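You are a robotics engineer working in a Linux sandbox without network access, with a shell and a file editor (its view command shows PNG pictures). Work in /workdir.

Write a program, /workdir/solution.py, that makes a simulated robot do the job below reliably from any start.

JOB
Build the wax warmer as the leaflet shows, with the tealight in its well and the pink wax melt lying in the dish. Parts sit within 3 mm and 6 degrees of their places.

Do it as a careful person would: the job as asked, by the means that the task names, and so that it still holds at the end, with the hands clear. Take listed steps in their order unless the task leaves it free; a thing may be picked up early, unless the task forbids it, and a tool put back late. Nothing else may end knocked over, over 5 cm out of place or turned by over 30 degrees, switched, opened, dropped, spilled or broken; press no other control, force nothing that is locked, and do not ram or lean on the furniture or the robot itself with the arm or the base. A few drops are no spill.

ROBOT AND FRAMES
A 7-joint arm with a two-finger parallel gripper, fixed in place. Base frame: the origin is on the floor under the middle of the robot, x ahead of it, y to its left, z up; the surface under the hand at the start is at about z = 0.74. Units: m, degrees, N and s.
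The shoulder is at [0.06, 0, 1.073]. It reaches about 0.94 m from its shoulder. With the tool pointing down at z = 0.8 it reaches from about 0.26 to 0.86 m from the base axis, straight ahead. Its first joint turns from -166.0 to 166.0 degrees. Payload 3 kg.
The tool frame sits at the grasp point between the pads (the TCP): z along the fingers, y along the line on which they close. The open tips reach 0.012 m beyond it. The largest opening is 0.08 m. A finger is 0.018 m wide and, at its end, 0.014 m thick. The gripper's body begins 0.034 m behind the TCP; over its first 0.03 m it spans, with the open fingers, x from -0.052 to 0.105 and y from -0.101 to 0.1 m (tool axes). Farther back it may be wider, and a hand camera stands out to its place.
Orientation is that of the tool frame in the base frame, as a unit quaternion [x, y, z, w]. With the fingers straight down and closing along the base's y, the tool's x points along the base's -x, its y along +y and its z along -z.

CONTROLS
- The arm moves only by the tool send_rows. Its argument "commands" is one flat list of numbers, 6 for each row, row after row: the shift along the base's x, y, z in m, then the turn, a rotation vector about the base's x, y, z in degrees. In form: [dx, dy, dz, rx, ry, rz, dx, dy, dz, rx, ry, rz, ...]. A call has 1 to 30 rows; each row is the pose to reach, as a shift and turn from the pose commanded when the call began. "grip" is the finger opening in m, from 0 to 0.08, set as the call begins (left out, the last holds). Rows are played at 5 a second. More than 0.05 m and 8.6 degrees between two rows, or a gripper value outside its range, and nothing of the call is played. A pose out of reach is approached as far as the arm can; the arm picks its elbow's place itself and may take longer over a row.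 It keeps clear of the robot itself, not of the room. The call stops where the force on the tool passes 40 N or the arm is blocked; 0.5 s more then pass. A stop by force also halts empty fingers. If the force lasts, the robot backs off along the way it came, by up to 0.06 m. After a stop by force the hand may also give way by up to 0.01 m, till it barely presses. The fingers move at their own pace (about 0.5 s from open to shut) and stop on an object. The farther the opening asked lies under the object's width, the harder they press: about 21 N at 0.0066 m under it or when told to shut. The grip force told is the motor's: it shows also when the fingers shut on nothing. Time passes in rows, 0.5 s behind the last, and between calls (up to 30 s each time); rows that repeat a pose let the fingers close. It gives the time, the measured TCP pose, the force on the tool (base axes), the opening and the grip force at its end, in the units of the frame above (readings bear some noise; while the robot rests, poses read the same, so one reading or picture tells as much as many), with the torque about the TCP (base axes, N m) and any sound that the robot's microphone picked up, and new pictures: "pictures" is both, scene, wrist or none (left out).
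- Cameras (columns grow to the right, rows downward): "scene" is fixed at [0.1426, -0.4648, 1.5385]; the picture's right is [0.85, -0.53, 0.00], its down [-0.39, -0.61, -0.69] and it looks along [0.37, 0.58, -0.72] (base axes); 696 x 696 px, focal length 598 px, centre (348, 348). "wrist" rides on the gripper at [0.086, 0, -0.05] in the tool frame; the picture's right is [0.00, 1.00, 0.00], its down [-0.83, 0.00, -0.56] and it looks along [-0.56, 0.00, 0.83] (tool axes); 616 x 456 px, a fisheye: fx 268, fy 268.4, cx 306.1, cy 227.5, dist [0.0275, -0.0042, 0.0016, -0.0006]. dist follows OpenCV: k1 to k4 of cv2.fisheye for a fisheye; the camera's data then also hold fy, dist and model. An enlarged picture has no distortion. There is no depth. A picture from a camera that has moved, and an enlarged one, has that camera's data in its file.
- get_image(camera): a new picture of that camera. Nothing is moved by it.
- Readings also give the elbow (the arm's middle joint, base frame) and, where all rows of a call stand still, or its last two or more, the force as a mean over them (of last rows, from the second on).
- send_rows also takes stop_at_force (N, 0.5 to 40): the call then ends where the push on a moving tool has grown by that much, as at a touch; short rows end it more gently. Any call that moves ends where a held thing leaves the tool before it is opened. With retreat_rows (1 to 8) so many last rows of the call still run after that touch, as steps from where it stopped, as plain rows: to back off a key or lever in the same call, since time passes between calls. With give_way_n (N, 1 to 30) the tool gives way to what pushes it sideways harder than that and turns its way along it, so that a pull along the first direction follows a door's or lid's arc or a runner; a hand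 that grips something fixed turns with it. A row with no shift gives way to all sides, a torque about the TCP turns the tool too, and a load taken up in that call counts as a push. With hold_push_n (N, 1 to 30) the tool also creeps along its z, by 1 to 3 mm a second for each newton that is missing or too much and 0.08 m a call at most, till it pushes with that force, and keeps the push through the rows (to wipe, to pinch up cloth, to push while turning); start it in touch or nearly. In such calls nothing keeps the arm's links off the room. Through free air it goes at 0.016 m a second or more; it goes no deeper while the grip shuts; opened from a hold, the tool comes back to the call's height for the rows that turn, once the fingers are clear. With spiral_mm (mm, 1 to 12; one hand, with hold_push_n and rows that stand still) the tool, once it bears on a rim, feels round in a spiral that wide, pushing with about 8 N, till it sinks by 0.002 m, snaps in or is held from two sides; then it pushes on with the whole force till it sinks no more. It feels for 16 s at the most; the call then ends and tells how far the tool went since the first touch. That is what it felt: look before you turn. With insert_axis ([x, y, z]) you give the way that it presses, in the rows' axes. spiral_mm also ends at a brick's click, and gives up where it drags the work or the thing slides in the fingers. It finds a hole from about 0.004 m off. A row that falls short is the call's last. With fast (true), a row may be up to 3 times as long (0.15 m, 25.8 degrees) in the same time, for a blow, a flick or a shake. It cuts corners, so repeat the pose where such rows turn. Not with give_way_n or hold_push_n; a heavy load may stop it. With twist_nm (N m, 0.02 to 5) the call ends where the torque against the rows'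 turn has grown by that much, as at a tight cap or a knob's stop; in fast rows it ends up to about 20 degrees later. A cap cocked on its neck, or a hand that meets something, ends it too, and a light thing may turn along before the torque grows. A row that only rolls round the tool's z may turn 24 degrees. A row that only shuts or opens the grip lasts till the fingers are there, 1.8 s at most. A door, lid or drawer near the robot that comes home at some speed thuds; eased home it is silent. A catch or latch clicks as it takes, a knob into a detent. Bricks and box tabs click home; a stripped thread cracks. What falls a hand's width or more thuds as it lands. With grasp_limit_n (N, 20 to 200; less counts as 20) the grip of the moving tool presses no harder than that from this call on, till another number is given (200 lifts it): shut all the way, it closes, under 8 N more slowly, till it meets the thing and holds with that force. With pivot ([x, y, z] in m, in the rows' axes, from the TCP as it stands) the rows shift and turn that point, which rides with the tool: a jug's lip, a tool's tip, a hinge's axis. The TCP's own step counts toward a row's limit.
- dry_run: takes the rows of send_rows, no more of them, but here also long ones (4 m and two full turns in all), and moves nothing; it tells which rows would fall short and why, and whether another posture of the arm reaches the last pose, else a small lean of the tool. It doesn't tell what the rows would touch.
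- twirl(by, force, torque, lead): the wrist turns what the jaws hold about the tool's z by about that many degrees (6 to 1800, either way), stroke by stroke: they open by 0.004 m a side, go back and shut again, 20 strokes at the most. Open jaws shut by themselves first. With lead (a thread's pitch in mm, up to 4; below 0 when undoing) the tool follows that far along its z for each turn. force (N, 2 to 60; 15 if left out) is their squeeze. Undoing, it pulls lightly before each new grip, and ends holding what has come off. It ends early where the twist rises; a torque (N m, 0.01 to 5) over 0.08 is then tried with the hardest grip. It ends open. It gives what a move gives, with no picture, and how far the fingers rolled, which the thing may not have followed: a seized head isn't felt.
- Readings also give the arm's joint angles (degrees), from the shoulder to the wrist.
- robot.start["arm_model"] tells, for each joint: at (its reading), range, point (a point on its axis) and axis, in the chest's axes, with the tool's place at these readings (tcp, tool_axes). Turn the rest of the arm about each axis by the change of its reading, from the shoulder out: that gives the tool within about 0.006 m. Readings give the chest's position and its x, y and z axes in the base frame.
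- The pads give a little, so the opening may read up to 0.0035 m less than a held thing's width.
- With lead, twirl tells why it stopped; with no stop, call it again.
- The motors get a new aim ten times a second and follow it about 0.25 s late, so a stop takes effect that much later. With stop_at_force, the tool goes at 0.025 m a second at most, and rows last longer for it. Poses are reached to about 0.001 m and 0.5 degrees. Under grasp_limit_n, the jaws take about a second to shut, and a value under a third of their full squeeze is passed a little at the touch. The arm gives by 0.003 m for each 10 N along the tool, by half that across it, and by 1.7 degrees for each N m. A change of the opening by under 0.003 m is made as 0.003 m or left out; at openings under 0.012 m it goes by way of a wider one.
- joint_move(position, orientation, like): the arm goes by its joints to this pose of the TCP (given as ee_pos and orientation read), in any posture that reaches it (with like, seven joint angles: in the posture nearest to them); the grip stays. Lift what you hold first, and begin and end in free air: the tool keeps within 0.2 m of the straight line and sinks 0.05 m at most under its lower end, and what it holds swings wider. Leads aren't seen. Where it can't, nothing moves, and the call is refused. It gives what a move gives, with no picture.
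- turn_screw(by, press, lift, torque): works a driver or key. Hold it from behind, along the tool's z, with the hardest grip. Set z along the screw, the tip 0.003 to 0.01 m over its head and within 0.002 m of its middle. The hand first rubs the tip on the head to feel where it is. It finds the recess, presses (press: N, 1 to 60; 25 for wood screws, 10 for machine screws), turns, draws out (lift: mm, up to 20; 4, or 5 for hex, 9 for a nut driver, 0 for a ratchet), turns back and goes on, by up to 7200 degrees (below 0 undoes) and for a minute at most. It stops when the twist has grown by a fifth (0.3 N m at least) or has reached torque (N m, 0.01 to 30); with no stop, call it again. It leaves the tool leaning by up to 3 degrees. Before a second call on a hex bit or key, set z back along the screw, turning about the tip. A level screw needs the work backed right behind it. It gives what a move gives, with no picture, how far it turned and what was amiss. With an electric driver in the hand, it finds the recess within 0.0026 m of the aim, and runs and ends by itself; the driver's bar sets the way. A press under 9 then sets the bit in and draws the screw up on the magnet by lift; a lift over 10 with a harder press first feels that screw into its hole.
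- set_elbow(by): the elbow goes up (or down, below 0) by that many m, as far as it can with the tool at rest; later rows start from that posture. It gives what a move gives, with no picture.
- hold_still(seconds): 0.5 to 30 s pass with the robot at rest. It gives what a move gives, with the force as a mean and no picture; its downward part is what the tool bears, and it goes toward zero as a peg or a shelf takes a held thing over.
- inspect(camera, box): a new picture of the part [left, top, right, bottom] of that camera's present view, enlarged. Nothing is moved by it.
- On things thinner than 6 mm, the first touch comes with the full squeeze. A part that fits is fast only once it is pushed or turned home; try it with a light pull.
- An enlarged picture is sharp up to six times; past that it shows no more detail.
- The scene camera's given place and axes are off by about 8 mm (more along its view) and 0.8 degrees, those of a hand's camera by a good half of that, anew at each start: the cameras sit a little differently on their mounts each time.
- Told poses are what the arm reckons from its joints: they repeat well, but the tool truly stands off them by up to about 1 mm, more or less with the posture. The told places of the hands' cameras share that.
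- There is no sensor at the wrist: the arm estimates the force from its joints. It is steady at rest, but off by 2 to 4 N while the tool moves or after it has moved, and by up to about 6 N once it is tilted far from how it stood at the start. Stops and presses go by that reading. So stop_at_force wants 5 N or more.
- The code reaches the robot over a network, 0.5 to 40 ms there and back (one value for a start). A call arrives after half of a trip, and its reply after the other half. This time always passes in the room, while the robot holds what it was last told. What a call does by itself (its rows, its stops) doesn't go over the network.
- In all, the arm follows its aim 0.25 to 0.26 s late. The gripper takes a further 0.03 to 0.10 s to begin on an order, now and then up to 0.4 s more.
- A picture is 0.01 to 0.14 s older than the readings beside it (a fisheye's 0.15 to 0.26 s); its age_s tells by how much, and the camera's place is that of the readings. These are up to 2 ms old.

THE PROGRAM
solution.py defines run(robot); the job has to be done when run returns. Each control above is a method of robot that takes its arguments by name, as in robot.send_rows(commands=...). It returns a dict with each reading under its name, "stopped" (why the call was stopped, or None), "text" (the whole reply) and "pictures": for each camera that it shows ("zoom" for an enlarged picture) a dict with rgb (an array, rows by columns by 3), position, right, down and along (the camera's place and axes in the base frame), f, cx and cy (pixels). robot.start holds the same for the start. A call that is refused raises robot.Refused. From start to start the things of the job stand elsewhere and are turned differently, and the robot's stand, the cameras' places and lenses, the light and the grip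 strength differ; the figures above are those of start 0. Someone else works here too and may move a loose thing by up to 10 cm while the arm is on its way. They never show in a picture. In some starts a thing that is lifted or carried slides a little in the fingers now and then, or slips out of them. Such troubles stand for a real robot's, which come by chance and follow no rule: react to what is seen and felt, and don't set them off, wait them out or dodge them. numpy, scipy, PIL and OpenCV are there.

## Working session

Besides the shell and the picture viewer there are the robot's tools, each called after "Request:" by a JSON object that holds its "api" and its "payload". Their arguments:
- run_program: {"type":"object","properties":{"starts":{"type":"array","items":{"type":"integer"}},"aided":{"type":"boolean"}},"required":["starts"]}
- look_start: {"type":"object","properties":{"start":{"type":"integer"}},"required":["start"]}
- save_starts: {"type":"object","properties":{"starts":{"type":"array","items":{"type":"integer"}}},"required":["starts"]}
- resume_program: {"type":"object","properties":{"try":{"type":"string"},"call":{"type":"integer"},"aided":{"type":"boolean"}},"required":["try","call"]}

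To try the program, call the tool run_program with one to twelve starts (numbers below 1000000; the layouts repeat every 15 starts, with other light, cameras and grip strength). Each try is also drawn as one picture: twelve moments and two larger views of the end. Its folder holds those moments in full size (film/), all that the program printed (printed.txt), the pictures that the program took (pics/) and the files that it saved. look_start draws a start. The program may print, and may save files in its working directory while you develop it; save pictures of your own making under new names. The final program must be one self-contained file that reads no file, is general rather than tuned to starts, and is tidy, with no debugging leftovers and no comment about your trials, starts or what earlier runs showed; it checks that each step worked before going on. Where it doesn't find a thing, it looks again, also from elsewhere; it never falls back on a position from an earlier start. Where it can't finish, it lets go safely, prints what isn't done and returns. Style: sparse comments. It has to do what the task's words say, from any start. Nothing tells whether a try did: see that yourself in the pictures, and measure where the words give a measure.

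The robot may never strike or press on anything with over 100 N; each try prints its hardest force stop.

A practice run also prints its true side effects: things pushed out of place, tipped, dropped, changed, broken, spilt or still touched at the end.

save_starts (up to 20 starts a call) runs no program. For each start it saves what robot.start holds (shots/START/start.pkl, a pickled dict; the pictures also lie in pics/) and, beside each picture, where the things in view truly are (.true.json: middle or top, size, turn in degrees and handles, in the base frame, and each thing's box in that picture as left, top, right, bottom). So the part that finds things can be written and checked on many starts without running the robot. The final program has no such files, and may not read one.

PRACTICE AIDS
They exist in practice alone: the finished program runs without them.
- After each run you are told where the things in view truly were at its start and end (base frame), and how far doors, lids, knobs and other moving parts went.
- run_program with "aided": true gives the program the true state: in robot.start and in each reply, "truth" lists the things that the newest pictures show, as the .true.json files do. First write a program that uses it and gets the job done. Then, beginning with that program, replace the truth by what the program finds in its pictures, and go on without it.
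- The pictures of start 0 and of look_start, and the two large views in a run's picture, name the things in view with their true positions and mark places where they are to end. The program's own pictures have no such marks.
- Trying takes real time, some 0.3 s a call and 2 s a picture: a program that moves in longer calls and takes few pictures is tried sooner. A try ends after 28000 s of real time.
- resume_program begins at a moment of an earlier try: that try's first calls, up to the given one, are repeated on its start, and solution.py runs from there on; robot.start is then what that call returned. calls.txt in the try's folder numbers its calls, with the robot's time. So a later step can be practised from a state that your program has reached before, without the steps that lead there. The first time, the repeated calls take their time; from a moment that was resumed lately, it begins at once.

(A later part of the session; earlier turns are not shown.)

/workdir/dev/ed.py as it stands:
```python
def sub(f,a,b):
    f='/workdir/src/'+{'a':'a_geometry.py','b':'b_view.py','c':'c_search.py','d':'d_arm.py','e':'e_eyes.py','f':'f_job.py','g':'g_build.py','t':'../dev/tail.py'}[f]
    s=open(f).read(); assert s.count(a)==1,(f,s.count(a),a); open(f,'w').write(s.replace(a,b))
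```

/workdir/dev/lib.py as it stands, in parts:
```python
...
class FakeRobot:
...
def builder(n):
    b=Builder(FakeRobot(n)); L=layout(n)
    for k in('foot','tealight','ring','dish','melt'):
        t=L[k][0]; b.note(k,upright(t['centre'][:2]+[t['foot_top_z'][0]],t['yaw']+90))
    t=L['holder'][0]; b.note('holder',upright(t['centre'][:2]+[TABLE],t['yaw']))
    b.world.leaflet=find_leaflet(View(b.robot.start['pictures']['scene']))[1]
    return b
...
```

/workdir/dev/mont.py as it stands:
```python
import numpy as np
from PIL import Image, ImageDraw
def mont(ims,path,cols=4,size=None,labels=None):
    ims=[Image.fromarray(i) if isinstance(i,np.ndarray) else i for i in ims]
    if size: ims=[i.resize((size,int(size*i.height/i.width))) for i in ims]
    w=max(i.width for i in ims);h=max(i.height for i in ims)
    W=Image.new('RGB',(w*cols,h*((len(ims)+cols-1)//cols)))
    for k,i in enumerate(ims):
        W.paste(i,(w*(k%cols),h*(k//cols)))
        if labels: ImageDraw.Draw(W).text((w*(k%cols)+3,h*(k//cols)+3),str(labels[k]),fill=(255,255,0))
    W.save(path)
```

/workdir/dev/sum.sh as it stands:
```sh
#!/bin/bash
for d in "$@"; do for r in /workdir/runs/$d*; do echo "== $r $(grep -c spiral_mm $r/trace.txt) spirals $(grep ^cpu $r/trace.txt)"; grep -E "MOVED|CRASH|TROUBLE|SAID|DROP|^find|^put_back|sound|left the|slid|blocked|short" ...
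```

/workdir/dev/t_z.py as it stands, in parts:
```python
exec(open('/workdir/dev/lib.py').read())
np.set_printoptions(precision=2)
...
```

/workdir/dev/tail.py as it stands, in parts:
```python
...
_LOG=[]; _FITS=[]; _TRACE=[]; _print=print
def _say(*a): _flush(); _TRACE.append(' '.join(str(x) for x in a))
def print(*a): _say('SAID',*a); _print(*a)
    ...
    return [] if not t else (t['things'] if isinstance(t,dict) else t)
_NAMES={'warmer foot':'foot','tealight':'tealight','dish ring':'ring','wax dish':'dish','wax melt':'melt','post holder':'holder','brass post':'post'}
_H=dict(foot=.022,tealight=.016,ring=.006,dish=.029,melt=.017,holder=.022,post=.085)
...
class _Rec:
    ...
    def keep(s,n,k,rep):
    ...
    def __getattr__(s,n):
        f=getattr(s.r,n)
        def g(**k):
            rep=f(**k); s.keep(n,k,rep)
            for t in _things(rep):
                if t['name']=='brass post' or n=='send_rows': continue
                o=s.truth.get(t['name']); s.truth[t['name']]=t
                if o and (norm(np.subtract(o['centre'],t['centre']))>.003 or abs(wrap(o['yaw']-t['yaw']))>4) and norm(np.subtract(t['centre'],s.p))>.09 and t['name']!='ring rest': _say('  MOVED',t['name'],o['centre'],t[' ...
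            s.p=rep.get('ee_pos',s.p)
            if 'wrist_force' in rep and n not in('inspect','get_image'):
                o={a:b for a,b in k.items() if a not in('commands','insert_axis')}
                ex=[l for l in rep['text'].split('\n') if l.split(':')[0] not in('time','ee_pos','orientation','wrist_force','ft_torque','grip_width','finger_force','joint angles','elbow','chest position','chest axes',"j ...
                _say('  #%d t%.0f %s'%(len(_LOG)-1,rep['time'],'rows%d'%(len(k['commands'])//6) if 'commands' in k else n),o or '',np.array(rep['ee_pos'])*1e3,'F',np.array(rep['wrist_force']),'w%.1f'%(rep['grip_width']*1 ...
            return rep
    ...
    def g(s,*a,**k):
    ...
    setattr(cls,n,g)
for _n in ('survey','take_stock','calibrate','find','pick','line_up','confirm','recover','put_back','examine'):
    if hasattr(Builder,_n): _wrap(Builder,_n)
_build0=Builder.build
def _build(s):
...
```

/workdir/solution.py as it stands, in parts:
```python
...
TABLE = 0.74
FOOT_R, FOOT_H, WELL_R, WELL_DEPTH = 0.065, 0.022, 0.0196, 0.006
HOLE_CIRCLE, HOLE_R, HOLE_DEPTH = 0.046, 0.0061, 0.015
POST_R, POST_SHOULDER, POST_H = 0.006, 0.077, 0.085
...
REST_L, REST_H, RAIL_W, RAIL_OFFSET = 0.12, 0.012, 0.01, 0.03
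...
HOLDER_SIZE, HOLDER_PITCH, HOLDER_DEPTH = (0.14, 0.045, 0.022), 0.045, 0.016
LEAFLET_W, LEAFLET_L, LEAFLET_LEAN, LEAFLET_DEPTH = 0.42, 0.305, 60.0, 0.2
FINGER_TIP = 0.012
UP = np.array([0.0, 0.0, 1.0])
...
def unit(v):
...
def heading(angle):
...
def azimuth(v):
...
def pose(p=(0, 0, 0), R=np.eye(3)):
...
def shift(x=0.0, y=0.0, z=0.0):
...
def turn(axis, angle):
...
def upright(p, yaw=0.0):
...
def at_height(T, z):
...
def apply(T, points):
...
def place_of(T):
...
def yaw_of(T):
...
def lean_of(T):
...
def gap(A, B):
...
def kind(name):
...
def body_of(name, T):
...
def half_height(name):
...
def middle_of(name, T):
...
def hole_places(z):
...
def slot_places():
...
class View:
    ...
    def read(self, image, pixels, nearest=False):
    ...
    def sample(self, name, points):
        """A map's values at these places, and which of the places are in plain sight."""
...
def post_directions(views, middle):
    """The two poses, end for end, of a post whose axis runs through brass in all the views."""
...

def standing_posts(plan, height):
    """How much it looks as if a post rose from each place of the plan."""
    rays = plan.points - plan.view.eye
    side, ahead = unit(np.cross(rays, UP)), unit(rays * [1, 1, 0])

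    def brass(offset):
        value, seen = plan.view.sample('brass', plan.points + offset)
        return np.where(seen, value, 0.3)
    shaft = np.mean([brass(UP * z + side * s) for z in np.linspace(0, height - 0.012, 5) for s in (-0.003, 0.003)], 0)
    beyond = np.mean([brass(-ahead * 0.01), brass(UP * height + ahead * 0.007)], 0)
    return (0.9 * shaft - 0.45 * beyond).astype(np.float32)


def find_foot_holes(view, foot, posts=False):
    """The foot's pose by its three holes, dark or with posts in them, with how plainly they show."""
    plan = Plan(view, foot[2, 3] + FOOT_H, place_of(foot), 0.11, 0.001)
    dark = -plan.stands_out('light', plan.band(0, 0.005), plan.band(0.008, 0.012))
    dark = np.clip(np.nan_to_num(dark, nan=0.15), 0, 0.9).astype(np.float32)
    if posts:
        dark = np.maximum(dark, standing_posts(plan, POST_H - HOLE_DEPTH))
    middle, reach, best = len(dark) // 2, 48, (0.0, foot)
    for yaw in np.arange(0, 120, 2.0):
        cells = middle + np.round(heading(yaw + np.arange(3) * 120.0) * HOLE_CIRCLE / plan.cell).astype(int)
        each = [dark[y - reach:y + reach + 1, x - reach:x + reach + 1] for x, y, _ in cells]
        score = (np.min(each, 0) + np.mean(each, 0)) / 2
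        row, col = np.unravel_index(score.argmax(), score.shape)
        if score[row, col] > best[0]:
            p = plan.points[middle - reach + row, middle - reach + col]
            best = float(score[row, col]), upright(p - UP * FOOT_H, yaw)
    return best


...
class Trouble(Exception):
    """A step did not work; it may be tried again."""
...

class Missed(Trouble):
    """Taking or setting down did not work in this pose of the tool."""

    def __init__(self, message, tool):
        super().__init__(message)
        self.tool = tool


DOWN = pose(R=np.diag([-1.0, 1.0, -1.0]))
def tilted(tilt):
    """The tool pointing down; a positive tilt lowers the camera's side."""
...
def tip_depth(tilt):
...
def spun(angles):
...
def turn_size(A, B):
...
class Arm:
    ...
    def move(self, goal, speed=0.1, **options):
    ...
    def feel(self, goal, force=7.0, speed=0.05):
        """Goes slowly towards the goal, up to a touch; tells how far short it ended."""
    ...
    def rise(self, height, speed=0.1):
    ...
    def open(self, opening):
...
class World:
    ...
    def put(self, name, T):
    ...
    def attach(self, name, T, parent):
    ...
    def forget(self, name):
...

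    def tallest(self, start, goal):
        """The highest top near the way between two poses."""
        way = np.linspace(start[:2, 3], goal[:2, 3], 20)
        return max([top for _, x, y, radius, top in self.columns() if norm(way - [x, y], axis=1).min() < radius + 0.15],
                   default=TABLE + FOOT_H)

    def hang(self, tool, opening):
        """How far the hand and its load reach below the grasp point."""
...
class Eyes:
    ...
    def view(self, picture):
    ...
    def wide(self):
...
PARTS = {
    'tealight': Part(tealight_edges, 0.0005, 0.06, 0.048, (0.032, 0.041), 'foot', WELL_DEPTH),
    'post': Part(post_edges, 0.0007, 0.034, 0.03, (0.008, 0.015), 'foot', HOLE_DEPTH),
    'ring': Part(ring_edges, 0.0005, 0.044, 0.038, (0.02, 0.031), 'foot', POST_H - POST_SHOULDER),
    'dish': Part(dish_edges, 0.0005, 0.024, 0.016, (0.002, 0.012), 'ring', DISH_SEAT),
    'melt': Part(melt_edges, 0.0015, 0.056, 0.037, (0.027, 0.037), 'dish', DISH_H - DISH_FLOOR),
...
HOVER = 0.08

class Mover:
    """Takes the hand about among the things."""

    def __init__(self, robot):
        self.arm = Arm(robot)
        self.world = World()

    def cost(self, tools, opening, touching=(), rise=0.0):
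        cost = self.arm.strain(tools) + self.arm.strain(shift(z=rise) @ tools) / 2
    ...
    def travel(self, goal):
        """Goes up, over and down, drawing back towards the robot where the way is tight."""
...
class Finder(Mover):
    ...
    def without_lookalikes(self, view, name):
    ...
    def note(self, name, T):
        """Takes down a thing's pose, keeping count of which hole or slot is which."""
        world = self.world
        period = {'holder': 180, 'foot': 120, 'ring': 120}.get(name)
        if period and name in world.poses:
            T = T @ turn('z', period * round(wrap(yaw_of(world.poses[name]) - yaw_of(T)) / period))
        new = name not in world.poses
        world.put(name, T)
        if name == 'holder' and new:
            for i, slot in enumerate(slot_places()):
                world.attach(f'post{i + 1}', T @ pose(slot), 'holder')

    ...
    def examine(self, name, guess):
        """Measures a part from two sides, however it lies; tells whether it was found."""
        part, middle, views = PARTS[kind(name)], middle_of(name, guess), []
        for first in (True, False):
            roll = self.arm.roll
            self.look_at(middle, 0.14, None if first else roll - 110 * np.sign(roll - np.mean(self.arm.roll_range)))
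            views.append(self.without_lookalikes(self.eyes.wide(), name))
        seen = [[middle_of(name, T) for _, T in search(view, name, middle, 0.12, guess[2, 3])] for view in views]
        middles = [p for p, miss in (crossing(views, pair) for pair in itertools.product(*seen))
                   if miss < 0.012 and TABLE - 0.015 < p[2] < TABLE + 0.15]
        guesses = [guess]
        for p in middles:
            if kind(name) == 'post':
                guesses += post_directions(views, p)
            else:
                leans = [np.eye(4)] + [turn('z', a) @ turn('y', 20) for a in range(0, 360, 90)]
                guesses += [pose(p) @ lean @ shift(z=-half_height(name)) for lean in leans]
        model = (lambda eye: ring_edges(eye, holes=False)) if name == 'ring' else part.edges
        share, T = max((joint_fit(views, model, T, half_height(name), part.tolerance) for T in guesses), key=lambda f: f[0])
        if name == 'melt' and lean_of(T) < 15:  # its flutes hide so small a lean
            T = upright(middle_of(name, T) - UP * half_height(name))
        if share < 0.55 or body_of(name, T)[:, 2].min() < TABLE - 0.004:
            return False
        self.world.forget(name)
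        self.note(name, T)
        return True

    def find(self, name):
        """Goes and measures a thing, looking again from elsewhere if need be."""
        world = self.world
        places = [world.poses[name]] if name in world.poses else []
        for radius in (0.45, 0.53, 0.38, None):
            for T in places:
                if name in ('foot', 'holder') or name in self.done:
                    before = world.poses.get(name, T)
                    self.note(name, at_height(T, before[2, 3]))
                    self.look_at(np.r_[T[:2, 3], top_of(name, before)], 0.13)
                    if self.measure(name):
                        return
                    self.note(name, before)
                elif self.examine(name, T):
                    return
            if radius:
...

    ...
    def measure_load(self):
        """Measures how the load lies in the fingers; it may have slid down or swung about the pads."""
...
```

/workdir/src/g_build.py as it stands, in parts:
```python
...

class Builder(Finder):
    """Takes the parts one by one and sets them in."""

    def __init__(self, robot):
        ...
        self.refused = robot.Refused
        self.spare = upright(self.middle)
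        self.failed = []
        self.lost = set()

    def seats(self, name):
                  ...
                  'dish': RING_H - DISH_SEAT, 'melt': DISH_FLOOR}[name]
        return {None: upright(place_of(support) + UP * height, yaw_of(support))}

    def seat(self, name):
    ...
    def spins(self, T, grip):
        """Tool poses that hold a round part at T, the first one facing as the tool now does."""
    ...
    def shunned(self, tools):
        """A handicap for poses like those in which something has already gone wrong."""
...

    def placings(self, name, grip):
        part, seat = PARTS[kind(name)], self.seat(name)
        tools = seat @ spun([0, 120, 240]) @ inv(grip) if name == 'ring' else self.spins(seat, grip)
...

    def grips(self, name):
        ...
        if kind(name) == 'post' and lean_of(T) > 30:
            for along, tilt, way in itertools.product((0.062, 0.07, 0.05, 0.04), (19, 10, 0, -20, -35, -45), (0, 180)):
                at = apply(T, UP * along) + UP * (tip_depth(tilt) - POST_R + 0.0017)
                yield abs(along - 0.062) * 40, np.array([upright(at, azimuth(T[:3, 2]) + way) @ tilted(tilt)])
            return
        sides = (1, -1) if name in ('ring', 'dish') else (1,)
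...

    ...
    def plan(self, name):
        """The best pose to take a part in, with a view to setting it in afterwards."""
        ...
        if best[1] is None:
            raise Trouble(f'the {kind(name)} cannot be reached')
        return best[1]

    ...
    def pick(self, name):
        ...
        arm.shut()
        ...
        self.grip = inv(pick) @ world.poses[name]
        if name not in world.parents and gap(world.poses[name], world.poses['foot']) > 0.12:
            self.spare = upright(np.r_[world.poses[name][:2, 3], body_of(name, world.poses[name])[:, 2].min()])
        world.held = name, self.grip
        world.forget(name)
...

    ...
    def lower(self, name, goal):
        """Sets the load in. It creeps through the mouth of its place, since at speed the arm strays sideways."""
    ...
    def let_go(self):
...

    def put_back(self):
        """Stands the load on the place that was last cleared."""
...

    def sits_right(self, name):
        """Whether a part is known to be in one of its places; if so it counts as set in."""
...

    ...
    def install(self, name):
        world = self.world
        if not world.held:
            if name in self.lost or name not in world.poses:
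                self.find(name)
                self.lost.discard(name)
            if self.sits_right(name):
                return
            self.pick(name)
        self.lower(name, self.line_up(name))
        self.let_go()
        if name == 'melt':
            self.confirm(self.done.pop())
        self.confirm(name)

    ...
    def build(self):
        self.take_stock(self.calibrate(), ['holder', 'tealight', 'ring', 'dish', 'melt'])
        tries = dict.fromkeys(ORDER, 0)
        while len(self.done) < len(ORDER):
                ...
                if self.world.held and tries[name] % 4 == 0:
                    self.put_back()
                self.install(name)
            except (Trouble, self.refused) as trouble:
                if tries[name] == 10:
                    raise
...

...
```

```bash
cd /workdir && python3 - <<'P'
exec(open('dev/ed.py').read())
sub('c','''def standing_posts(plan, height):
    """How much it looks as if a post rose from each place of the plan."""
    rays = plan.points - plan.view.eye
    side, ahead = unit(np.cross(rays, UP)), unit(rays * [1, 1, 0])

    def brass(offset):
        value, seen = plan.view.sample('brass', plan.points + offset)
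''','''def standing_posts(view, points):
    """How much it looks as if a post rose from a hole at each of these places."""
    rays, height = points - view.eye, POST_H - HOLE_DEPTH
    side, ahead = unit(np.cross(rays, UP)), unit(rays * [1, 1, 0])

    def brass(offset):
        value, seen = view.sample('brass', points + offset)
''')
sub('c',"standing_posts(plan, POST_H - HOLE_DEPTH)","standing_posts(view, plan.points)")
sub('d','''    def tallest(self''','''    def clearance(self, points, ignoring=None):
        """How far these places are from the nearest thing, seen from above."""
        columns = np.array([column[1:4] for column in self.columns() if column[0] != ignoring])
        apart = (norm(points[..., None, :2] - columns[:, :2], axis=-1) - columns[:, 2]).min(-1)
        if self.leaflet is not None:
            p = apply(inv(self.leaflet), points)
            apart = np.minimum(apart, np.maximum(-p[..., 1], abs(p[..., 0]) - LEAFLET_W / 2))
        return apart

    def tallest(self''')
sub('f','''        new = name not in world.poses
        world.put(name, T)
''','''        new = name not in world.poses
        if name in self.done and gap(T, world.poses[name]) > 0.005:
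            world.put('foot', pose((place_of(T) - place_of(world.poses[name])) * [1, 1, 0]) @ world.poses['foot'])
        world.put(name, T)
''')
sub('f','''            views.append(self.without_lookalikes(self.eyes.wide(), name))
        seen =''','''            views.append(self.without_lookalikes(self.eyes.wide(), name))
        if kind(name) == 'post' and self.find_in_socket(name, views):
            return True
        seen =''')
sub('f','''                guesses += post_directions(views, p)
''','''                guesses += [T for T in post_directions(views, p) if lean_of(T) < 140]
''')
sub('f','''        if name == 'melt' and lean_of(T) < 15:  # its flutes hide so small a lean
            T = upright(middle_of(name, T) - UP * half_height(name))
        if share''','''        T = settled(name, T)
        if share''')
sub('f','''    def find(self, name):''','''    def find_in_socket(self, name, views):
        """Whether the views show a post in a slot of the holder or a hole of the foot that was empty."""
        world = self.world
        taken = [place_of(T) for n, T in world.poses.items() if kind(n) == 'post' and n != name]
        sockets = [('foot', p, HOLE_DEPTH) for p in hole_places(FOOT_H - HOLE_DEPTH)]
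        sockets += [('holder', p, HOLDER_DEPTH) for p in slot_places() if 'holder' in world.poses]
        for parent, place, depth in sockets:
            T = world.poses[parent] @ pose(place)
            mouth = apply(T, [UP * depth])
            if all(norm(p - place_of(T)) > 0.01 for p in taken) and min(standing_posts(v, mouth) for v in views) > 0.5:
                world.attach(name, T, parent)
                return True
        return False

    def find(self, name):''')
sub('f','''class Mover:''','''def settled(name, T):
    """A measured pose, made exact where the part is plainly lying flat."""
    middle = middle_of(name, T)
    if lean_of(T) < (15 if name == 'melt' else 4):
        T = upright(middle - UP * half_height(name), yaw_of(T))
    elif kind(name) == 'post' and abs(lean_of(T) - 90) < 5:
        T = upright(middle, azimuth(T[:3, 2])) @ turn('y', 90) @ shift(z=-POST_H / 2)
    else:
        return T
    lowest = body_of(name, T)[:, 2].min()
    for level in (TABLE, TABLE + REST_H)[:1 + (name == 'ring')]:
        if abs(lowest - level) < 0.004:
            return shift(z=level - lowest) @ T
    return T


class Mover:''')
sub('g','''class Builder(Finder):''','''def askew(grip):
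    """Whether a part is held too far across the fingers to be set in."""
    return lean_of(DOWN @ grip) > 43


class Builder(Finder):''')
sub('g','''        self.spare = upright(self.middle)
''','''        self.table_places = np.array([np.r_[self.middle[:2], TABLE]])
''')
sub('g','''        return {None: upright(place_of(support) + UP * height, yaw_of(support))}
''','''        middle = place_of(support)
        if name == 'melt':
            middle = middle + np.clip(place_of(self.world.poses['ring']) - middle, -0.0015, 0.0015) * [0.5, 0.5, 0]
        return {None: upright(middle + UP * height, yaw_of(support))}
''')
sub('g','''    def placings(self, name, grip):
        part, seat''','''    def free_places(self, name):
        """The roomiest places on the part of the table where things were seen to stand."""
        room = np.minimum(self.world.clearance(self.table_places, name), 0.13)
        room -= 0.1 * abs(norm(self.table_places[:, :2], axis=1) - 0.58)
        return self.table_places[np.argsort(-room)[:6]]

    def standings(self, name, grip):
        """Tool poses that stand a part on a free place, and their costs."""
        places = [upright(p) for p in self.free_places(name)]
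        tools = np.concatenate([self.spins(T, grip)[::2] for T in places])
        if name == 'ring':
            tools = np.array([at_height(T, max(T[2, 3], TABLE + FINGER_TIP + 0.003)) for T in tools])
        cost = self.cost(tools, PARTS[kind(name)].release, [name, 'table'], HOVER)
        return tools, cost + self.shunned(tools) + np.repeat(np.arange(len(places)), len(tools) // len(places)) * 0.1

    def placings(self, name, grip):
        """Tool poses that set a part in, and their costs."""
        if askew(grip):
            return self.standings(name, grip)
        part, seat''')
sub('g','''            for along, tilt, way in itertools.product((0.062, 0.07, 0.05, 0.04), (19, 10, 0, -20, -35, -45), (0, 180)):
                at = apply(T, UP * along) + UP * (tip_depth(tilt) - POST_R + 0.0017)
                yield abs(along - 0.062) * 40, np.array([upright(at, azimuth(T[:3, 2]) + way) @ tilted(tilt)])
''','''            slants = ((20, 180), (10, 180), (0, 180), (-45, 0), (-38, 0))
            for along, (tilt, way) in itertools.product((0.06, 0.07, 0.05, 0.042), slants):
                at = apply(T, UP * along) + UP * (tip_depth(tilt) - POST_R + 0.0017)
                handicap = abs(along - 0.06) * 40 + abs(tilt - 20) / 60
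                yield handicap, np.array([upright(at, azimuth(T[:3, 2]) + way) @ tilted(tilt)])
''')
sub('g',"raise Trouble(f'the {kind(name)} cannot be reached')","raise Hemmed(f'the {kind(name)} cannot be reached')")
sub('d','''class Missed(Trouble):''','''class Hemmed(Trouble):
    """There is no room to take a part where it lies."""


class Missed(Trouble):''')
sub('g','''        if name not in world.parents and gap(world.poses[name], world.poses['foot']) > 0.12:
            self.spare = upright(np.r_[world.poses[name][:2, 3], body_of(name, world.poses[name])[:, 2].min()])
''','')
s=open('src/g_build.py').read()
a=s.index("    def put_back(self):"); b=s.index("    def sits_right")
s=s[:a]+'''    def put_down(self):
        """Stands the load on a free place of the table, or lays it there if the arm cannot stand it."""
        arm, world = self.arm, self.world
        name = world.held[0]
        tools, cost = self.standings(name, world.held[1])
        goal = tools[cost.argmin()]
        if np.isinf(cost.min()):
            place = self.free_places(name)[0]
            goal = upright(place, azimuth(place)) @ DOWN
            goal = shift(z=world.hang(goal, arm.opening)) @ goal
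        self.travel(shift(z=0.04) @ goal)
        if self.measure_load() and np.isfinite(cost.min()):
            tools, cost = self.standings(name, world.held[1])
            cost += turn_size(tools, goal) / 5 + norm(place_of(tools) - place_of(goal), axis=1) * 100
            goal = tools[cost.argmin()] if np.isfinite(cost.min()) else goal
            self.travel(shift(z=0.03) @ goal)
        arm.feel(shift(z=0.005) @ goal)
        arm.feel(shift(z=-0.006) @ goal, speed=0.006)
        self.lost.add(name)
        self.let_go()

    def push_clear(self, name):
        """Pushes a part with the shut fingers towards a free place."""
        arm, world, T = self.arm, self.world, self.world.poses[name]
        middle, body, free = middle_of(name, T), body_of(name, T), self.free_places(name)
        lying = kind(name) == 'post' and lean_of(T) > 30
        ways = heading(azimuth(T[:3, 2]) + np.arange(0, 360, 90 if lying else 45))
        holds = np.concatenate([shift(z=tip_depth(t)) @ spun(np.arange(0, 360, 20)) @ tilted(t) for t in (0, -25)])
        best = np.inf, None, None
        for way, aside, length in itertools.product(ways, (0, -0.008, 0.008), (0.035, 0.07)):
            swept = body + np.linspace(0.3, 1, 4)[:, None, None] * way * length
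            if world.clearance(swept, name).min() < min(world.clearance(body, name).min(), 0.002) - 0.002:
                continue
            start = middle + way * (((body - middle) @ way).min() - 0.02) + np.cross(UP, way) * aside
            tools = pose([*start[:2], max(body[:, 2].min(), TABLE) + 0.003]) @ holds
            stroke = way * (length + 0.008)
            cost = np.max([self.cost(pose(stroke * t) @ tools, 0, [name, 'table'], HOVER) for t in (0, 0.5, 1)], 0)
            cost += self.shunned(tools) + 100 * norm((free - middle - way * length)[:, :2], axis=1).min() + 50 * abs(aside)
            best = min(best, (cost.min(), tools[cost.argmin()], stroke), key=lambda option: option[0])
        _, tool, stroke = best
        if tool is None:
            raise Trouble(f'the {kind(name)} cannot be pushed clear')
        self.failed.append(tool)
        arm.shut()
        self.travel(shift(z=HOVER) @ tool)
        if arm.feel(tool) < 0.002:
            arm.feel(pose(stroke) @ tool)
            world.put(name, pose(place_of(arm.aim) - place_of(tool) - unit(stroke) * 0.008) @ T)
            arm.move(pose(-unit(stroke) * 0.004) @ arm.aim)

'''+s[b:]
s=s.replace('''            self.pick(name)
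        self.lower(''','''            self.pick(name)
        if askew(world.held[1]):
            self.put_down()
            return
        self.lower(''').replace("self.put_back()","self.put_down()")
s=s.replace('''        if not world.held:
            self.lost.add(name)
            arm.open(max(arm.opening + 0.004, PARTS[kind(name)].release))
        arm.rise(0.04, 0.05)
''','''        if not world.held:
            self.lost.add(name)
            if isinstance(trouble, Hemmed):
                self.push_clear(name)
            else:
                arm.open(max(arm.opening + 0.004, PARTS[kind(name)].release))
        arm.rise(0.04, 0.05)
''')
s=s.replace('''        tries = dict''','''        places = [np.r_[T[:2, 3], TABLE] for name, T in self.world.poses.items() if kind(name) != 'post']
        self.table_places = np.array([(a + b + c) / 3 for a, b, c in itertools.combinations_with_replacement(places, 3)])
        tries = dict''')
s=s.replace("if tries[name] == 10:","if tries[name] >= 12:")
open('src/g_build.py','w').write(s)
sub('t',"'put_back','examine')","'put_down','examine','push_clear')")
sub('t','''        def g(**k):
            rep=f(**k); s.keep(n,k,rep)
''','''        def g(**k):
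            if n=='send_rows' and _HOOK and 'stop_at_force' not in k and len(k['commands'])>=48:
                R=np.reshape(k['commands'],(-1,6)); j=max(1,min(len(R)-3,int(_HOOK.pop()*len(R))))
                f(commands=R[:j].ravel().tolist()); f(commands=(R[j:j+2]-R[j-1]).ravel().tolist(),grip=min(.08,s.w+_OPEN[0])); rep=f(commands=[0.]*18,grip=0.); rep['stopped']='dropped on purpose'; _say('DROP on purpose row',j,len(R))
            else: rep=f(**k)
            s.keep(n,k,rep); s.w=rep.get('grip_width',.08) if 'grip_width' in rep else getattr(s,'__dict__').get('w',.08)
''')
sub('t','''_build0=Builder.build''','''_HOOK=[]; _OPEN=[.02]; _DROPS=[]; _RNG=[]
_pick0=Builder.pick
def _pick(s,name):
    _pick0(s,name)
    if not _RNG: _RNG.append(np.random.default_rng(int(abs(_LOG[0][2]['pictures']['scene']['position'][0])*1e5)+_SEED))
    if name in _DROPS: _DROPS.remove(name); _HOOK.append(_RNG[0].uniform(.25,1)); _OPEN[0]=.04 if name in('dish','ring') else .02
Builder.pick=_pick
_SEED=0
exec(open('/workdir/dev/drops.txt').read()) if False else None
#DROPS
_build0=Builder.build''')
sub('t',"exec(open('/workdir/dev/drops.txt').read()) if False else None\n","")
P
cat > build.sh <<'E'
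#!/bin/bash
# ./build.sh final | ./build.sh ["part part ..." [seed]]
cd /workdir; cat src/*.py > solution.py
if [ "$1" != final ]; then sed "s/^#DROPS/_DROPS='$1'.split(); _SEED=${2:-0}/" dev/tail.py >> solution.py; python3 - <<'P'
s=open('solution.py').read()
open('solution.py','a').write('\n_SOURCE=%r\n'%s)
P
fi
python3 -c "import ast;ast.parse(open('solution.py').read())" && wc -l solution.py
E
sed -i 's/\^put_back/^put_down|^push_clear/' dev/sum.sh
./build.sh "post1 post2 post3"; python3 -m pyflakes solution.py 2>/dev/null | head; cat > /tmp/t.py <<'P'
exec(open('/workdir/dev/lib.py').read())
FakeRobot.Refused=RuntimeError
b=builder(1); w=b.world
places=[np.r_[T[:2,3],TABLE] for n,T in w.poses.items() if kind(n)!='post']
b.table_places=np.array([(a+b_+c)/3 for a,b_,c in itertools.combinations_with_replacement(places,3)])
w.attach('tealight',b.seat('tealight'),'foot'); b.done=['tealight']
rng=np.random.default_rng(0); ok=0
class Stop(Exception): pass
def shut(): raise Stop
b.arm.shut=shut
for i in range(25):
    w.forget('post1')
    while 1:
        T=settled('post1',upright([rng.uniform(.3,.6),rng.uniform(.45,.7),.746],rng.uniform(0,360))@turn('y',90)@shift(z=-.0425))
        if w.clearance(apply(T,np.linspace(0,.085,9)[:,None]*UP)).min()>.007: break
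    w.put('post1',T); t0=time.time()
    try: p=b.plan('post1'); g=inv(p)@T; tl,c=b.placings('post1',g); r='grip lean %.0f askew %.0f cost %.1f'%(lean_of(DOWN@p),lean_of(DOWN@g),c.min())
    except Hemmed:
        try: b.push_clear('post1')
        except Stop: r='push'; b.failed=[]
        except Trouble: r='STUCK'
    print(np.round(middle_of('post1',T)[:2],3),'clear %.3f'%w.clearance(apply(T,np.linspace(0,.085,9)[:,None]*UP),'post1').min(),r,'%.1fs'%(time.time()-t0))
P
python3 /tmp/t.py
```

```text
1981 solution.pyTraceback (most recent call last):
  File "/tmp/t.py", line 3, in <module>
    b=builder(1); w=b.world
  File "<string>", line 30, in builder
AttributeError: 'Builder' object has no attribute 'robot'
```

```bash
cd /workdir && sed -i 's/b.robot.start/b.arm.robot.start/' dev/lib.py && python3 /tmp/t.py
```

```text
[0.491 0.517] clear 0.022 STUCK 0.4s
[0.305 0.653] clear 0.055 grip lean 20 askew 70 cost 2.2 0.2s
[0.557 0.458] clear 0.028 grip lean 20 askew 70 cost 1.7 0.1s
[0.353 0.666] clear 0.059 grip lean 20 askew 70 cost 1.7 0.2s
[0.594 0.621] clear 0.010 push 0.2s
[0.407 0.593] clear 0.020 push 0.4s
[0.478 0.534] clear 0.008 push 0.4s
[0.567 0.507] clear 0.026 grip lean 10 askew 80 cost 3.7 0.1s
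[0.325 0.658] clear 0.040 push 0.6s
[0.372 0.669] clear 0.049 grip lean 10 askew 80 cost 6.1 0.1s
[0.539 0.508] clear 0.028 grip lean 20 askew 70 cost 2.2 0.2s
[0.36  0.686] clear 0.054 push 0.5s
[0.332 0.607] clear 0.028 push 0.5s
[0.432 0.689] clear 0.015 grip lean 20 askew 70 cost 2.2 0.2s
[0.585 0.565] clear 0.019 grip lean 20 askew 70 cost 1.7 0.2s
[0.424 0.634] clear 0.013 push 0.4s
[0.58  0.479] clear 0.009 push 0.5s
[0.578 0.692] clear 0.020 push 0.1s
[0.559 0.695] clear 0.031 push 0.1s
[0.345 0.693] clear 0.068 grip lean 10 askew 80 cost 3.7 0.2s
[0.312 0.633] clear 0.024 push 0.5s
[0.309 0.63 ] clear 0.043 push 0.6s
[0.32 0.66] clear 0.060 grip lean 20 askew 70 cost 2.2 0.2s
[0.566 0.506] clear 0.027 push 0.4s
[0.386 0.597] clear 0.007 push 0.2s
```

```bash
cd /workdir && python3 - <<'P'
exec(open('dev/ed.py').read())
sub('g','''itertools.product(ways, (0, -0.008, 0.008), (0.035, 0.07)):
''','''itertools.product(ways, (0, -0.008, 0.008, -0.032, 0.032), (0.018, 0.04, 0.07)):
            if abs(aside) > ((body - middle) @ np.cross(UP, way)).max() + 0.003:
                continue
''')
P
python3 /tmp/t.py | cut -c1-60 | grep -c STUCK; ./build.sh "post1 post2 post3"
```

```text
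0
1983 solution.py
```

Request:
{"api": "run_program", "payload": {"starts": [18,21,22,23], "aided": true}}

```text
start 18: the program ran to its end; ended at 336 s after 249 calls; force stops 0; side effects: none; picture: runs/016_start18/film.png
truly, at the start (base frame, m): warmer foot middle [0.566, 0.191, 0.751], turned 132.0 degrees; brass post middle [0.527, 0.426, 0.788], turned -123.0 degrees; brass post middle [0.503, 0.389, 0.788], turned -123.0 degrees; brass post middle [0.478, 0.351, 0.788], turned -123.0 degrees; tealight middle [0.681, 0.488, 0.748], turned -67.0 degrees; dish ring middle [0.609, -0.002, 0.755], turned -74.0 degrees; wax dish middle [0.58, -0.191, 0.755], turned 6.0 degrees; wax melt middle [0.651, 0.32, 0.748], turned 22.0 degrees; ring rest middle [0.609, -0.002, 0.746], turned -94.0 degrees
truly, at the end (base frame, m): warmer foot middle [0.566, 0.191, 0.751], turned 132.0 degrees; brass post middle [0.532, 0.16, 0.789], turned -143.0 degrees; brass post middle [0.556, 0.236, 0.789], turned -153.0 degrees; brass post middle [0.61, 0.177, 0.789], turned -146.0 degrees; tealight middle [0.566, 0.19, 0.764], turned -27.0 degrees; dish ring middle [0.566, 0.191, 0.827], turned -108.0 degrees; wax dish middle [0.566, 0.191, 0.836], turned 44.0 degrees; wax melt middle [0.566, 0.191, 0.841], turned 22.0 degrees; ring rest middle [0.606, -0.001, 0.746], turned -95.0 degrees; post holder middle [0.502, 0.388, 0.751], turned -123.0 degrees; leaflet middle [0.891, 0.164, 0.873], turned -90.0 degrees

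start 21: the program ran to its end; ended at 335 s after 242 calls; force stops 0; side effects: none; picture: runs/016_start21/film.png
truly, at the start (base frame, m): warmer foot middle [0.625, 0.193, 0.751], turned 163.0 degrees; brass post middle [0.676, 0.411, 0.788], turned -124.0 degrees; brass post middle [0.651, 0.373, 0.788], turned -124.0 degrees; brass post middle [0.626, 0.336, 0.788], turned -124.0 degrees; tealight middle [0.75, 0.323, 0.748], turned 99.0 degrees; dish ring middle [0.536, -0.002, 0.755], turned -66.0 degrees; wax dish middle [0.823, -0.182, 0.755], turned 26.0 degrees; wax melt middle [0.428, 0.32, 0.748], turned -114.0 degrees; ring rest middle [0.536, -0.002, 0.746], turned -86.0 degrees
truly, at the end (base frame, m): warmer foot middle [0.625, 0.193, 0.751], turned 163.0 degrees; brass post middle [0.611, 0.149, 0.789], turned -96.0 degrees; brass post middle [0.594, 0.226, 0.789], turned -164.0 degrees; brass post middle [0.67, 0.203, 0.789], turned -118.0 degrees; tealight middle [0.624, 0.193, 0.764], turned 99.0 degrees; dish ring middle [0.625, 0.193, 0.827], turned -77.0 degrees; wax dish middle [0.624, 0.192, 0.835], turned 46.0 degrees; wax melt middle [0.623, 0.193, 0.841], turned -134.0 degrees; post holder middle [0.652, 0.372, 0.751], turned -123.0 degrees; ring rest middle [0.532, -0.001, 0.746], turned -87.0 degrees; leaflet middle [0.919, 0.248, 0.873], turned -95.0 degrees

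start 22: the program ran to its end; ended at 400 s after 273 calls; force stops 0; side effects: none; picture: runs/016_start22/film.png
truly, at the start (base frame, m): warmer foot middle [0.576, -0.024, 0.751], turned 78.0 degrees; brass post middle [0.635, 0.256, 0.788], turned -113.0 degrees; brass post middle [0.618, 0.215, 0.788], turned -113.0 degrees; brass post middle [0.6, 0.173, 0.788], turned -113.0 degrees; tealight middle [0.494, 0.122, 0.748], turned 150.0 degrees; dish ring middle [0.63, -0.237, 0.755], turned -63.0 degrees; wax dish middle [0.645, -0.461, 0.755], turned -57.0 degrees; wax melt middle [0.699, -0.001, 0.748], turned 44.0 degrees; ring rest middle [0.63, -0.237, 0.746], turned -83.0 degrees; post holder middle [0.618, 0.215, 0.751], turned -113.0 degrees
truly, at the end (base frame, m): warmer foot middle [0.576, -0.024, 0.751], turned 78.0 degrees; brass post middle [0.531, -0.014, 0.789], turned -162.0 degrees; brass post middle [0.607, 0.01, 0.789], turned 147.0 degrees; tealight middle [0.576, -0.025, 0.764], turned 130.0 degrees; dish ring middle [0.576, -0.024, 0.827], turned -42.0 degrees; wax dish middle [0.575, -0.025, 0.836], turned -38.0 degrees; wax melt middle [0.575, -0.025, 0.842], turned 74.0 degrees; ring rest middle [0.63, -0.237, 0.746], turned -83.0 degrees; post holder middle [0.618, 0.215, 0.751], turned -113.0 degrees; leaflet middle [0.911, -0.098, 0.873], turned -98.0 degrees

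start 23: the program ran to its end; ended at 397 s after 249 calls; force stops 0; side effects: warmer light broken; picture: runs/016_start23/film.png
truly, at the start (base frame, m): warmer foot middle [0.48, 0.004, 0.751], turned 44.0 degrees; brass post middle [0.634, 0.159, 0.788], turned -64.0 degrees; brass post middle [0.653, 0.118, 0.788], turned -64.0 degrees; brass post middle [0.673, 0.078, 0.788], turned -64.0 degrees; tealight middle [0.715, -0.026, 0.748], turned -81.0 degrees; dish ring middle [0.611, -0.209, 0.755], turned -97.0 degrees; wax dish middle [0.535, -0.347, 0.755], turned 122.0 degrees; wax melt middle [0.639, 0.253, 0.748], turned 75.0 degrees
truly, at the end (base frame, m): warmer foot middle [0.48, 0.004, 0.751], turned 44.0 degrees; brass post middle [0.448, 0.038, 0.789], turned 33.0 degrees; brass post middle [0.468, -0.04, 0.789], turned -35.0 degrees; dish ring middle [0.48, 0.005, 0.827], turned 164.0 degrees; wax dish middle [0.48, 0.005, 0.835], turned 153.0 degrees; wax melt middle [0.48, 0.005, 0.841], turned 35.0 degrees; post holder middle [0.653, 0.118, 0.751], turned -64.0 degrees; ring rest middle [0.607, -0.204, 0.746], turned -120.0 degrees
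```

```bash
cd /workdir && W=130 dev/sum.sh 016 | grep -v "TROUBLE Dropped\|dropped on purpose"| uniq | head -70; grep -n "examined" runs/016*/trace.txt | cut -c1-120; sed -n '/^pick tealight/,/^pick post1/p' runs/016_start23/trace.txt | cut -c1-190
```

```text
== /workdir/runs/016_start18 0 spirals cpu 23 calls 244
DROP on purpose row 5 16
find post1
DROP on purpose row 8 15
find post2
DROP on purpose row 4 18
find post3
== /workdir/runs/016_start21 0 spirals cpu 22 calls 237
DROP on purpose row 10 14
find post1
DROP on purpose row 3 14
find post2
TROUBLE Missed the post did not go in
DROP on purpose row 14 18
find post3
== /workdir/runs/016_start22 0 spirals cpu 25 calls 268
DROP on purpose row 6 15
find post1
put_down
  #70 t111 rows27  [493.2 132.9 840.4] F [0.4 3.8 2.6] w0.0 stopped in row 27: the held thing left the tool
find post1
DROP on purpose row 10 19
find post2
TROUBLE Hemmed the post cannot be reached
push_clear post2
find post2
put_down
find post2
DROP on purpose row 16 19
find post3
== /workdir/runs/016_start23 2 spirals cpu 25 calls 244
DROP on purpose row 12 15
find post1
DROP on purpose row 13 17
find post2
DROP on purpose row 5 17
find post3
put_down
find post3
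  #150 t242 rows8  [ 647.6 -234.   781.8] F [-0.9  0.7 -0.6] w0.0 stopped in row 7: the held thing left the tool
find ring
TROUBLE Missed the ring did not go in
runs/016_start18/trace.txt:76:    examined True [506.5 314.8 740. ] lean 0.0 yaw -0
runs/016_start18/trace.txt:128:    examined True [540.7 285.3 740. ] lean 0.0 yaw -0
runs/016_start18/trace.txt:180:    examined True [531.1 409.6 762.6] lean 0.0 yaw -0
runs/016_start21/trace.txt:75:    examined False 
runs/016_start21/trace.txt:83:    examined False 
runs/016_start21/trace.txt:87:    examined True [670.1 203.  746.9] lean 0.0 yaw 13
runs/016_start21/trace.txt:109:    examined True [652.2 373.8 745.6] lean 0.0 yaw 56
runs/016_start21/trace.txt:179:    examined False 
runs/016_start21/trace.txt:188:    examined False 
runs/016_start21/trace.txt:192:    examined True [612.  148.7 746.7] lean 0.0 yaw 13
runs/016_start22/trace.txt:77:    examined True [612.6 112.8 746. ] lean 90.0 yaw -6
runs/016_start22/trace.txt:100:    examined True [497.3 122.7 740. ] lean 0.0 yaw -0
runs/016_start22/trace.txt:153:    examined True [602.4  46.9 746. ] lean 90.0 yaw 69
runs/016_start22/trace.txt:172:    examined True [641.9  32.1 746. ] lean 90.0 yaw 38
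runs/016_start22/trace.txt:198:    examined True [497.2 120.6 740. ] lean 0.0 yaw 158
runs/016_start22/trace.txt:249:    examined True [530.5 -14.2 746.8] lean 0.1 yaw 48
runs/016_start23/trace.txt:75:    examined True [524.1  15.4 746.5] lean 0.1 yaw 14
runs/016_start23/trace.txt:97:    examined True [466.6 -39.8 746.6] lean 0.1 yaw 14
runs/016_start23/trace.txt:121:    examined True [548.7 123.1 745.4] lean 71.6 yaw -31
runs/016_start23/trace.txt:148:    examined True [630.1 -38.9 740. ] lean 0.0 yaw -0
runs/016_start23/trace.txt:204:    examined True [ 612.6 -207.7  752. ] lean 0.0 yaw -0
pick tealight
  #20 t35 rows2 {'grip': 0.06} [480.8  12.9 872. ] F [ 0.2  1.3 -1.2] w60.0 
  #21 t38 rows16  [642.7 -13.8 866.6] F [-1.  0.  0.] w60.0 
  #22 t41 rows10  [715.3 -26.1 841.4] F [-1.3 -0.5  0.5] w60.0 
    fit23 @23 fit tealight zoom q0.97 e0.98 n95 [715.2 -26.4 740. ] lean 0.0 yaw 2 d[-0.3  0.2 -0. ] ERR[ 0.2 -0.4 -0. ] tilt0
  #24 t43 rows8  [715.5 -26.4 777.4] F [-0.1 -0.6 -0.3] w60.0 
    fit24 @25 fit tealight zoom q0.96 e0.97 n94 [715.5 -26.1 739.9] lean 0.1 yaw 4 d[ 0.3  0.3 -0. ] ERR[ 0.5 -0.1 -0.1] tilt0
  #26 t44 rows3  [715.5 -26.3 777.5] F [-0.1 -0.6 -0.3] w60.0 
  #27 t46 rows4 {'stop_at_force': 7.0} [714.9 -26.3 761.3] F [-0.7  0.2  0.6] w60.0 
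  #28 t47 rows4 {'grip': 0.0} [714.9 -26.4 761.2] F [-0.7  0.1  0.6] w33.3 
  #29 t49 rows8  [715.2 -25.8 786.2] F [-1.3 -1.4 -1.1] w33.3 
line_up tealight
  #30 t53 rows17  [479.    4.8 812.9] F [-0.4 -0.7 -0.8] w33.3 
    fit25 @31 fit foot zoom q1.00 e1.00 n134 [479.6   4.2 739.8] lean 0.0 yaw 14 d[-0.1 -0.2 -0.2] ERR[-0.4  0.2 -0.2] tilt0
    fit26 @32 measure_load tealight wide q0.61 e0.59 n43 [480.8   4.9 790.1] lean 0.4 yaw 4 inhand d[-1.8  0.2  1.4] r[-0.1 -0.5 -0. ] ERR[ 0.7 -0.2 -1.9] tilt0 TRUE[-1.   0.3 -0.5] x4
  #33 t55 rows3  [478.7   4.2 814. ] F [-0.8 -0.8 -1.1] w33.3 
  #34 t56 rows5 {'stop_at_force': 7.0} [478.1   4.2 792.5] F [-0.6 -0.9  1.4] w33.3 
  #35 t57 rows2  [478.    4.2 792.6] F [-0.5 -1.   1.3] w33.3 
    fit30 @36 fit foot zoom q0.96 e0.98 n133 [479.6   4.3 739.6] lean 0.1 yaw 14 d[-0.   0.1 -0.1] ERR[-0.4  0.3 -0.4] tilt0
    fit31 @37 measure_load tealight wide q0.49 e0.53 n35 [479.9   4.1 769.7] lean 2.0 yaw 4 inhand d[-2.1  0.2  1.5] r[-0.6 -2.4 -0. ] ERR[ 1.6  0.1 -1.3] tilt1 TRUE[-0.1 -0.1  0.2] x4
  #38 t58 rows3  [478.1   4.3 788.2] F [-0.3 -0.8  1. ] w33.3 
  #39 t63 rows18 {'stop_at_force': 7.0} [478.9   4.3 780.3] F [ 2.9 -1.5  1.8] w33.3 
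  #40 t64 rows4 {'stop_at_force': 7.0} [478.6   4.6 777.4] F [ 2.9 -1.4  5.4] w33.3 
  #41 t65 rows2 {'grip': 0.048} [478.6   4.7 777.4] F [ 0.7 -0.3  1.4] w48.2 
  #42 t67 rows7  [477.4   4.4 815.7] F [-0.6 -0.3 -1.7] w48.2 
confirm tealight
    fit35 @43 fit foot zoom q1.00 e1.00 n142 [479.4   4.4 739.6] lean 0.1 yaw 14 d[-0.2  0.1 -0.1] ERR[-0.6  0.4 -0.4] tilt0
    fit36 @44 confirm tealight zoom q0.79 e0.79 n57 [478.7   5.2 755.6] lean 0.0 yaw 12 d[-0.7  0.8 -0. ] ERR[-0.3  0.2 -0.4] tilt0
pick post1
```

```bash
cd /workdir; ls; ls src dev; wc -l src/*; cat build.sh
```

```text
a.png
b.png
build.sh
dev
e7.npy
m0.png
m1.png
m2.png
pics
runs
shots
show_truth.py
solution.py
src
start0
dev:
base0.py
base1.py
cal0.py
cal1.py
col.py
dump.py
ed.py
exp_head.py
leaf0.py
lib.py
mont.py
replay.py
show.py
sum.sh
t2.py
t3.py
t4.py
t5.py
t6.py
t_fit.py
t_ins.py
t_load.py
t_search.py
t_z.py
tail.py
vis0.py

src:
a_geometry.py
b_view.py
c_search.py
d_arm.py
e_eyes.py
f_job.py
g_build.py
  174 src/a_geometry.py
  301 src/b_view.py
  289 src/c_search.py
  286 src/d_arm.py
   67 src/e_eyes.py
  350 src/f_job.py
  397 src/g_build.py
 1864 total
#!/bin/bash
# ./build.sh final | ./build.sh ["part part ..." [seed]]
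cd /workdir; cat src/*.py > solution.py
if [ "$1" != final ]; then sed "s/^#DROPS/_DROPS='$1'.split(); _SEED=${2:-0}/" dev/tail.py >> solution.py; python3 - <<'P'
s=open('solution.py').read()
open('solution.py','a').write('\n_SOURCE=%r\n'%s)
P
fi
python3 -c "import ast;ast.parse(open('solution.py').read())" && wc -l solution.py
```

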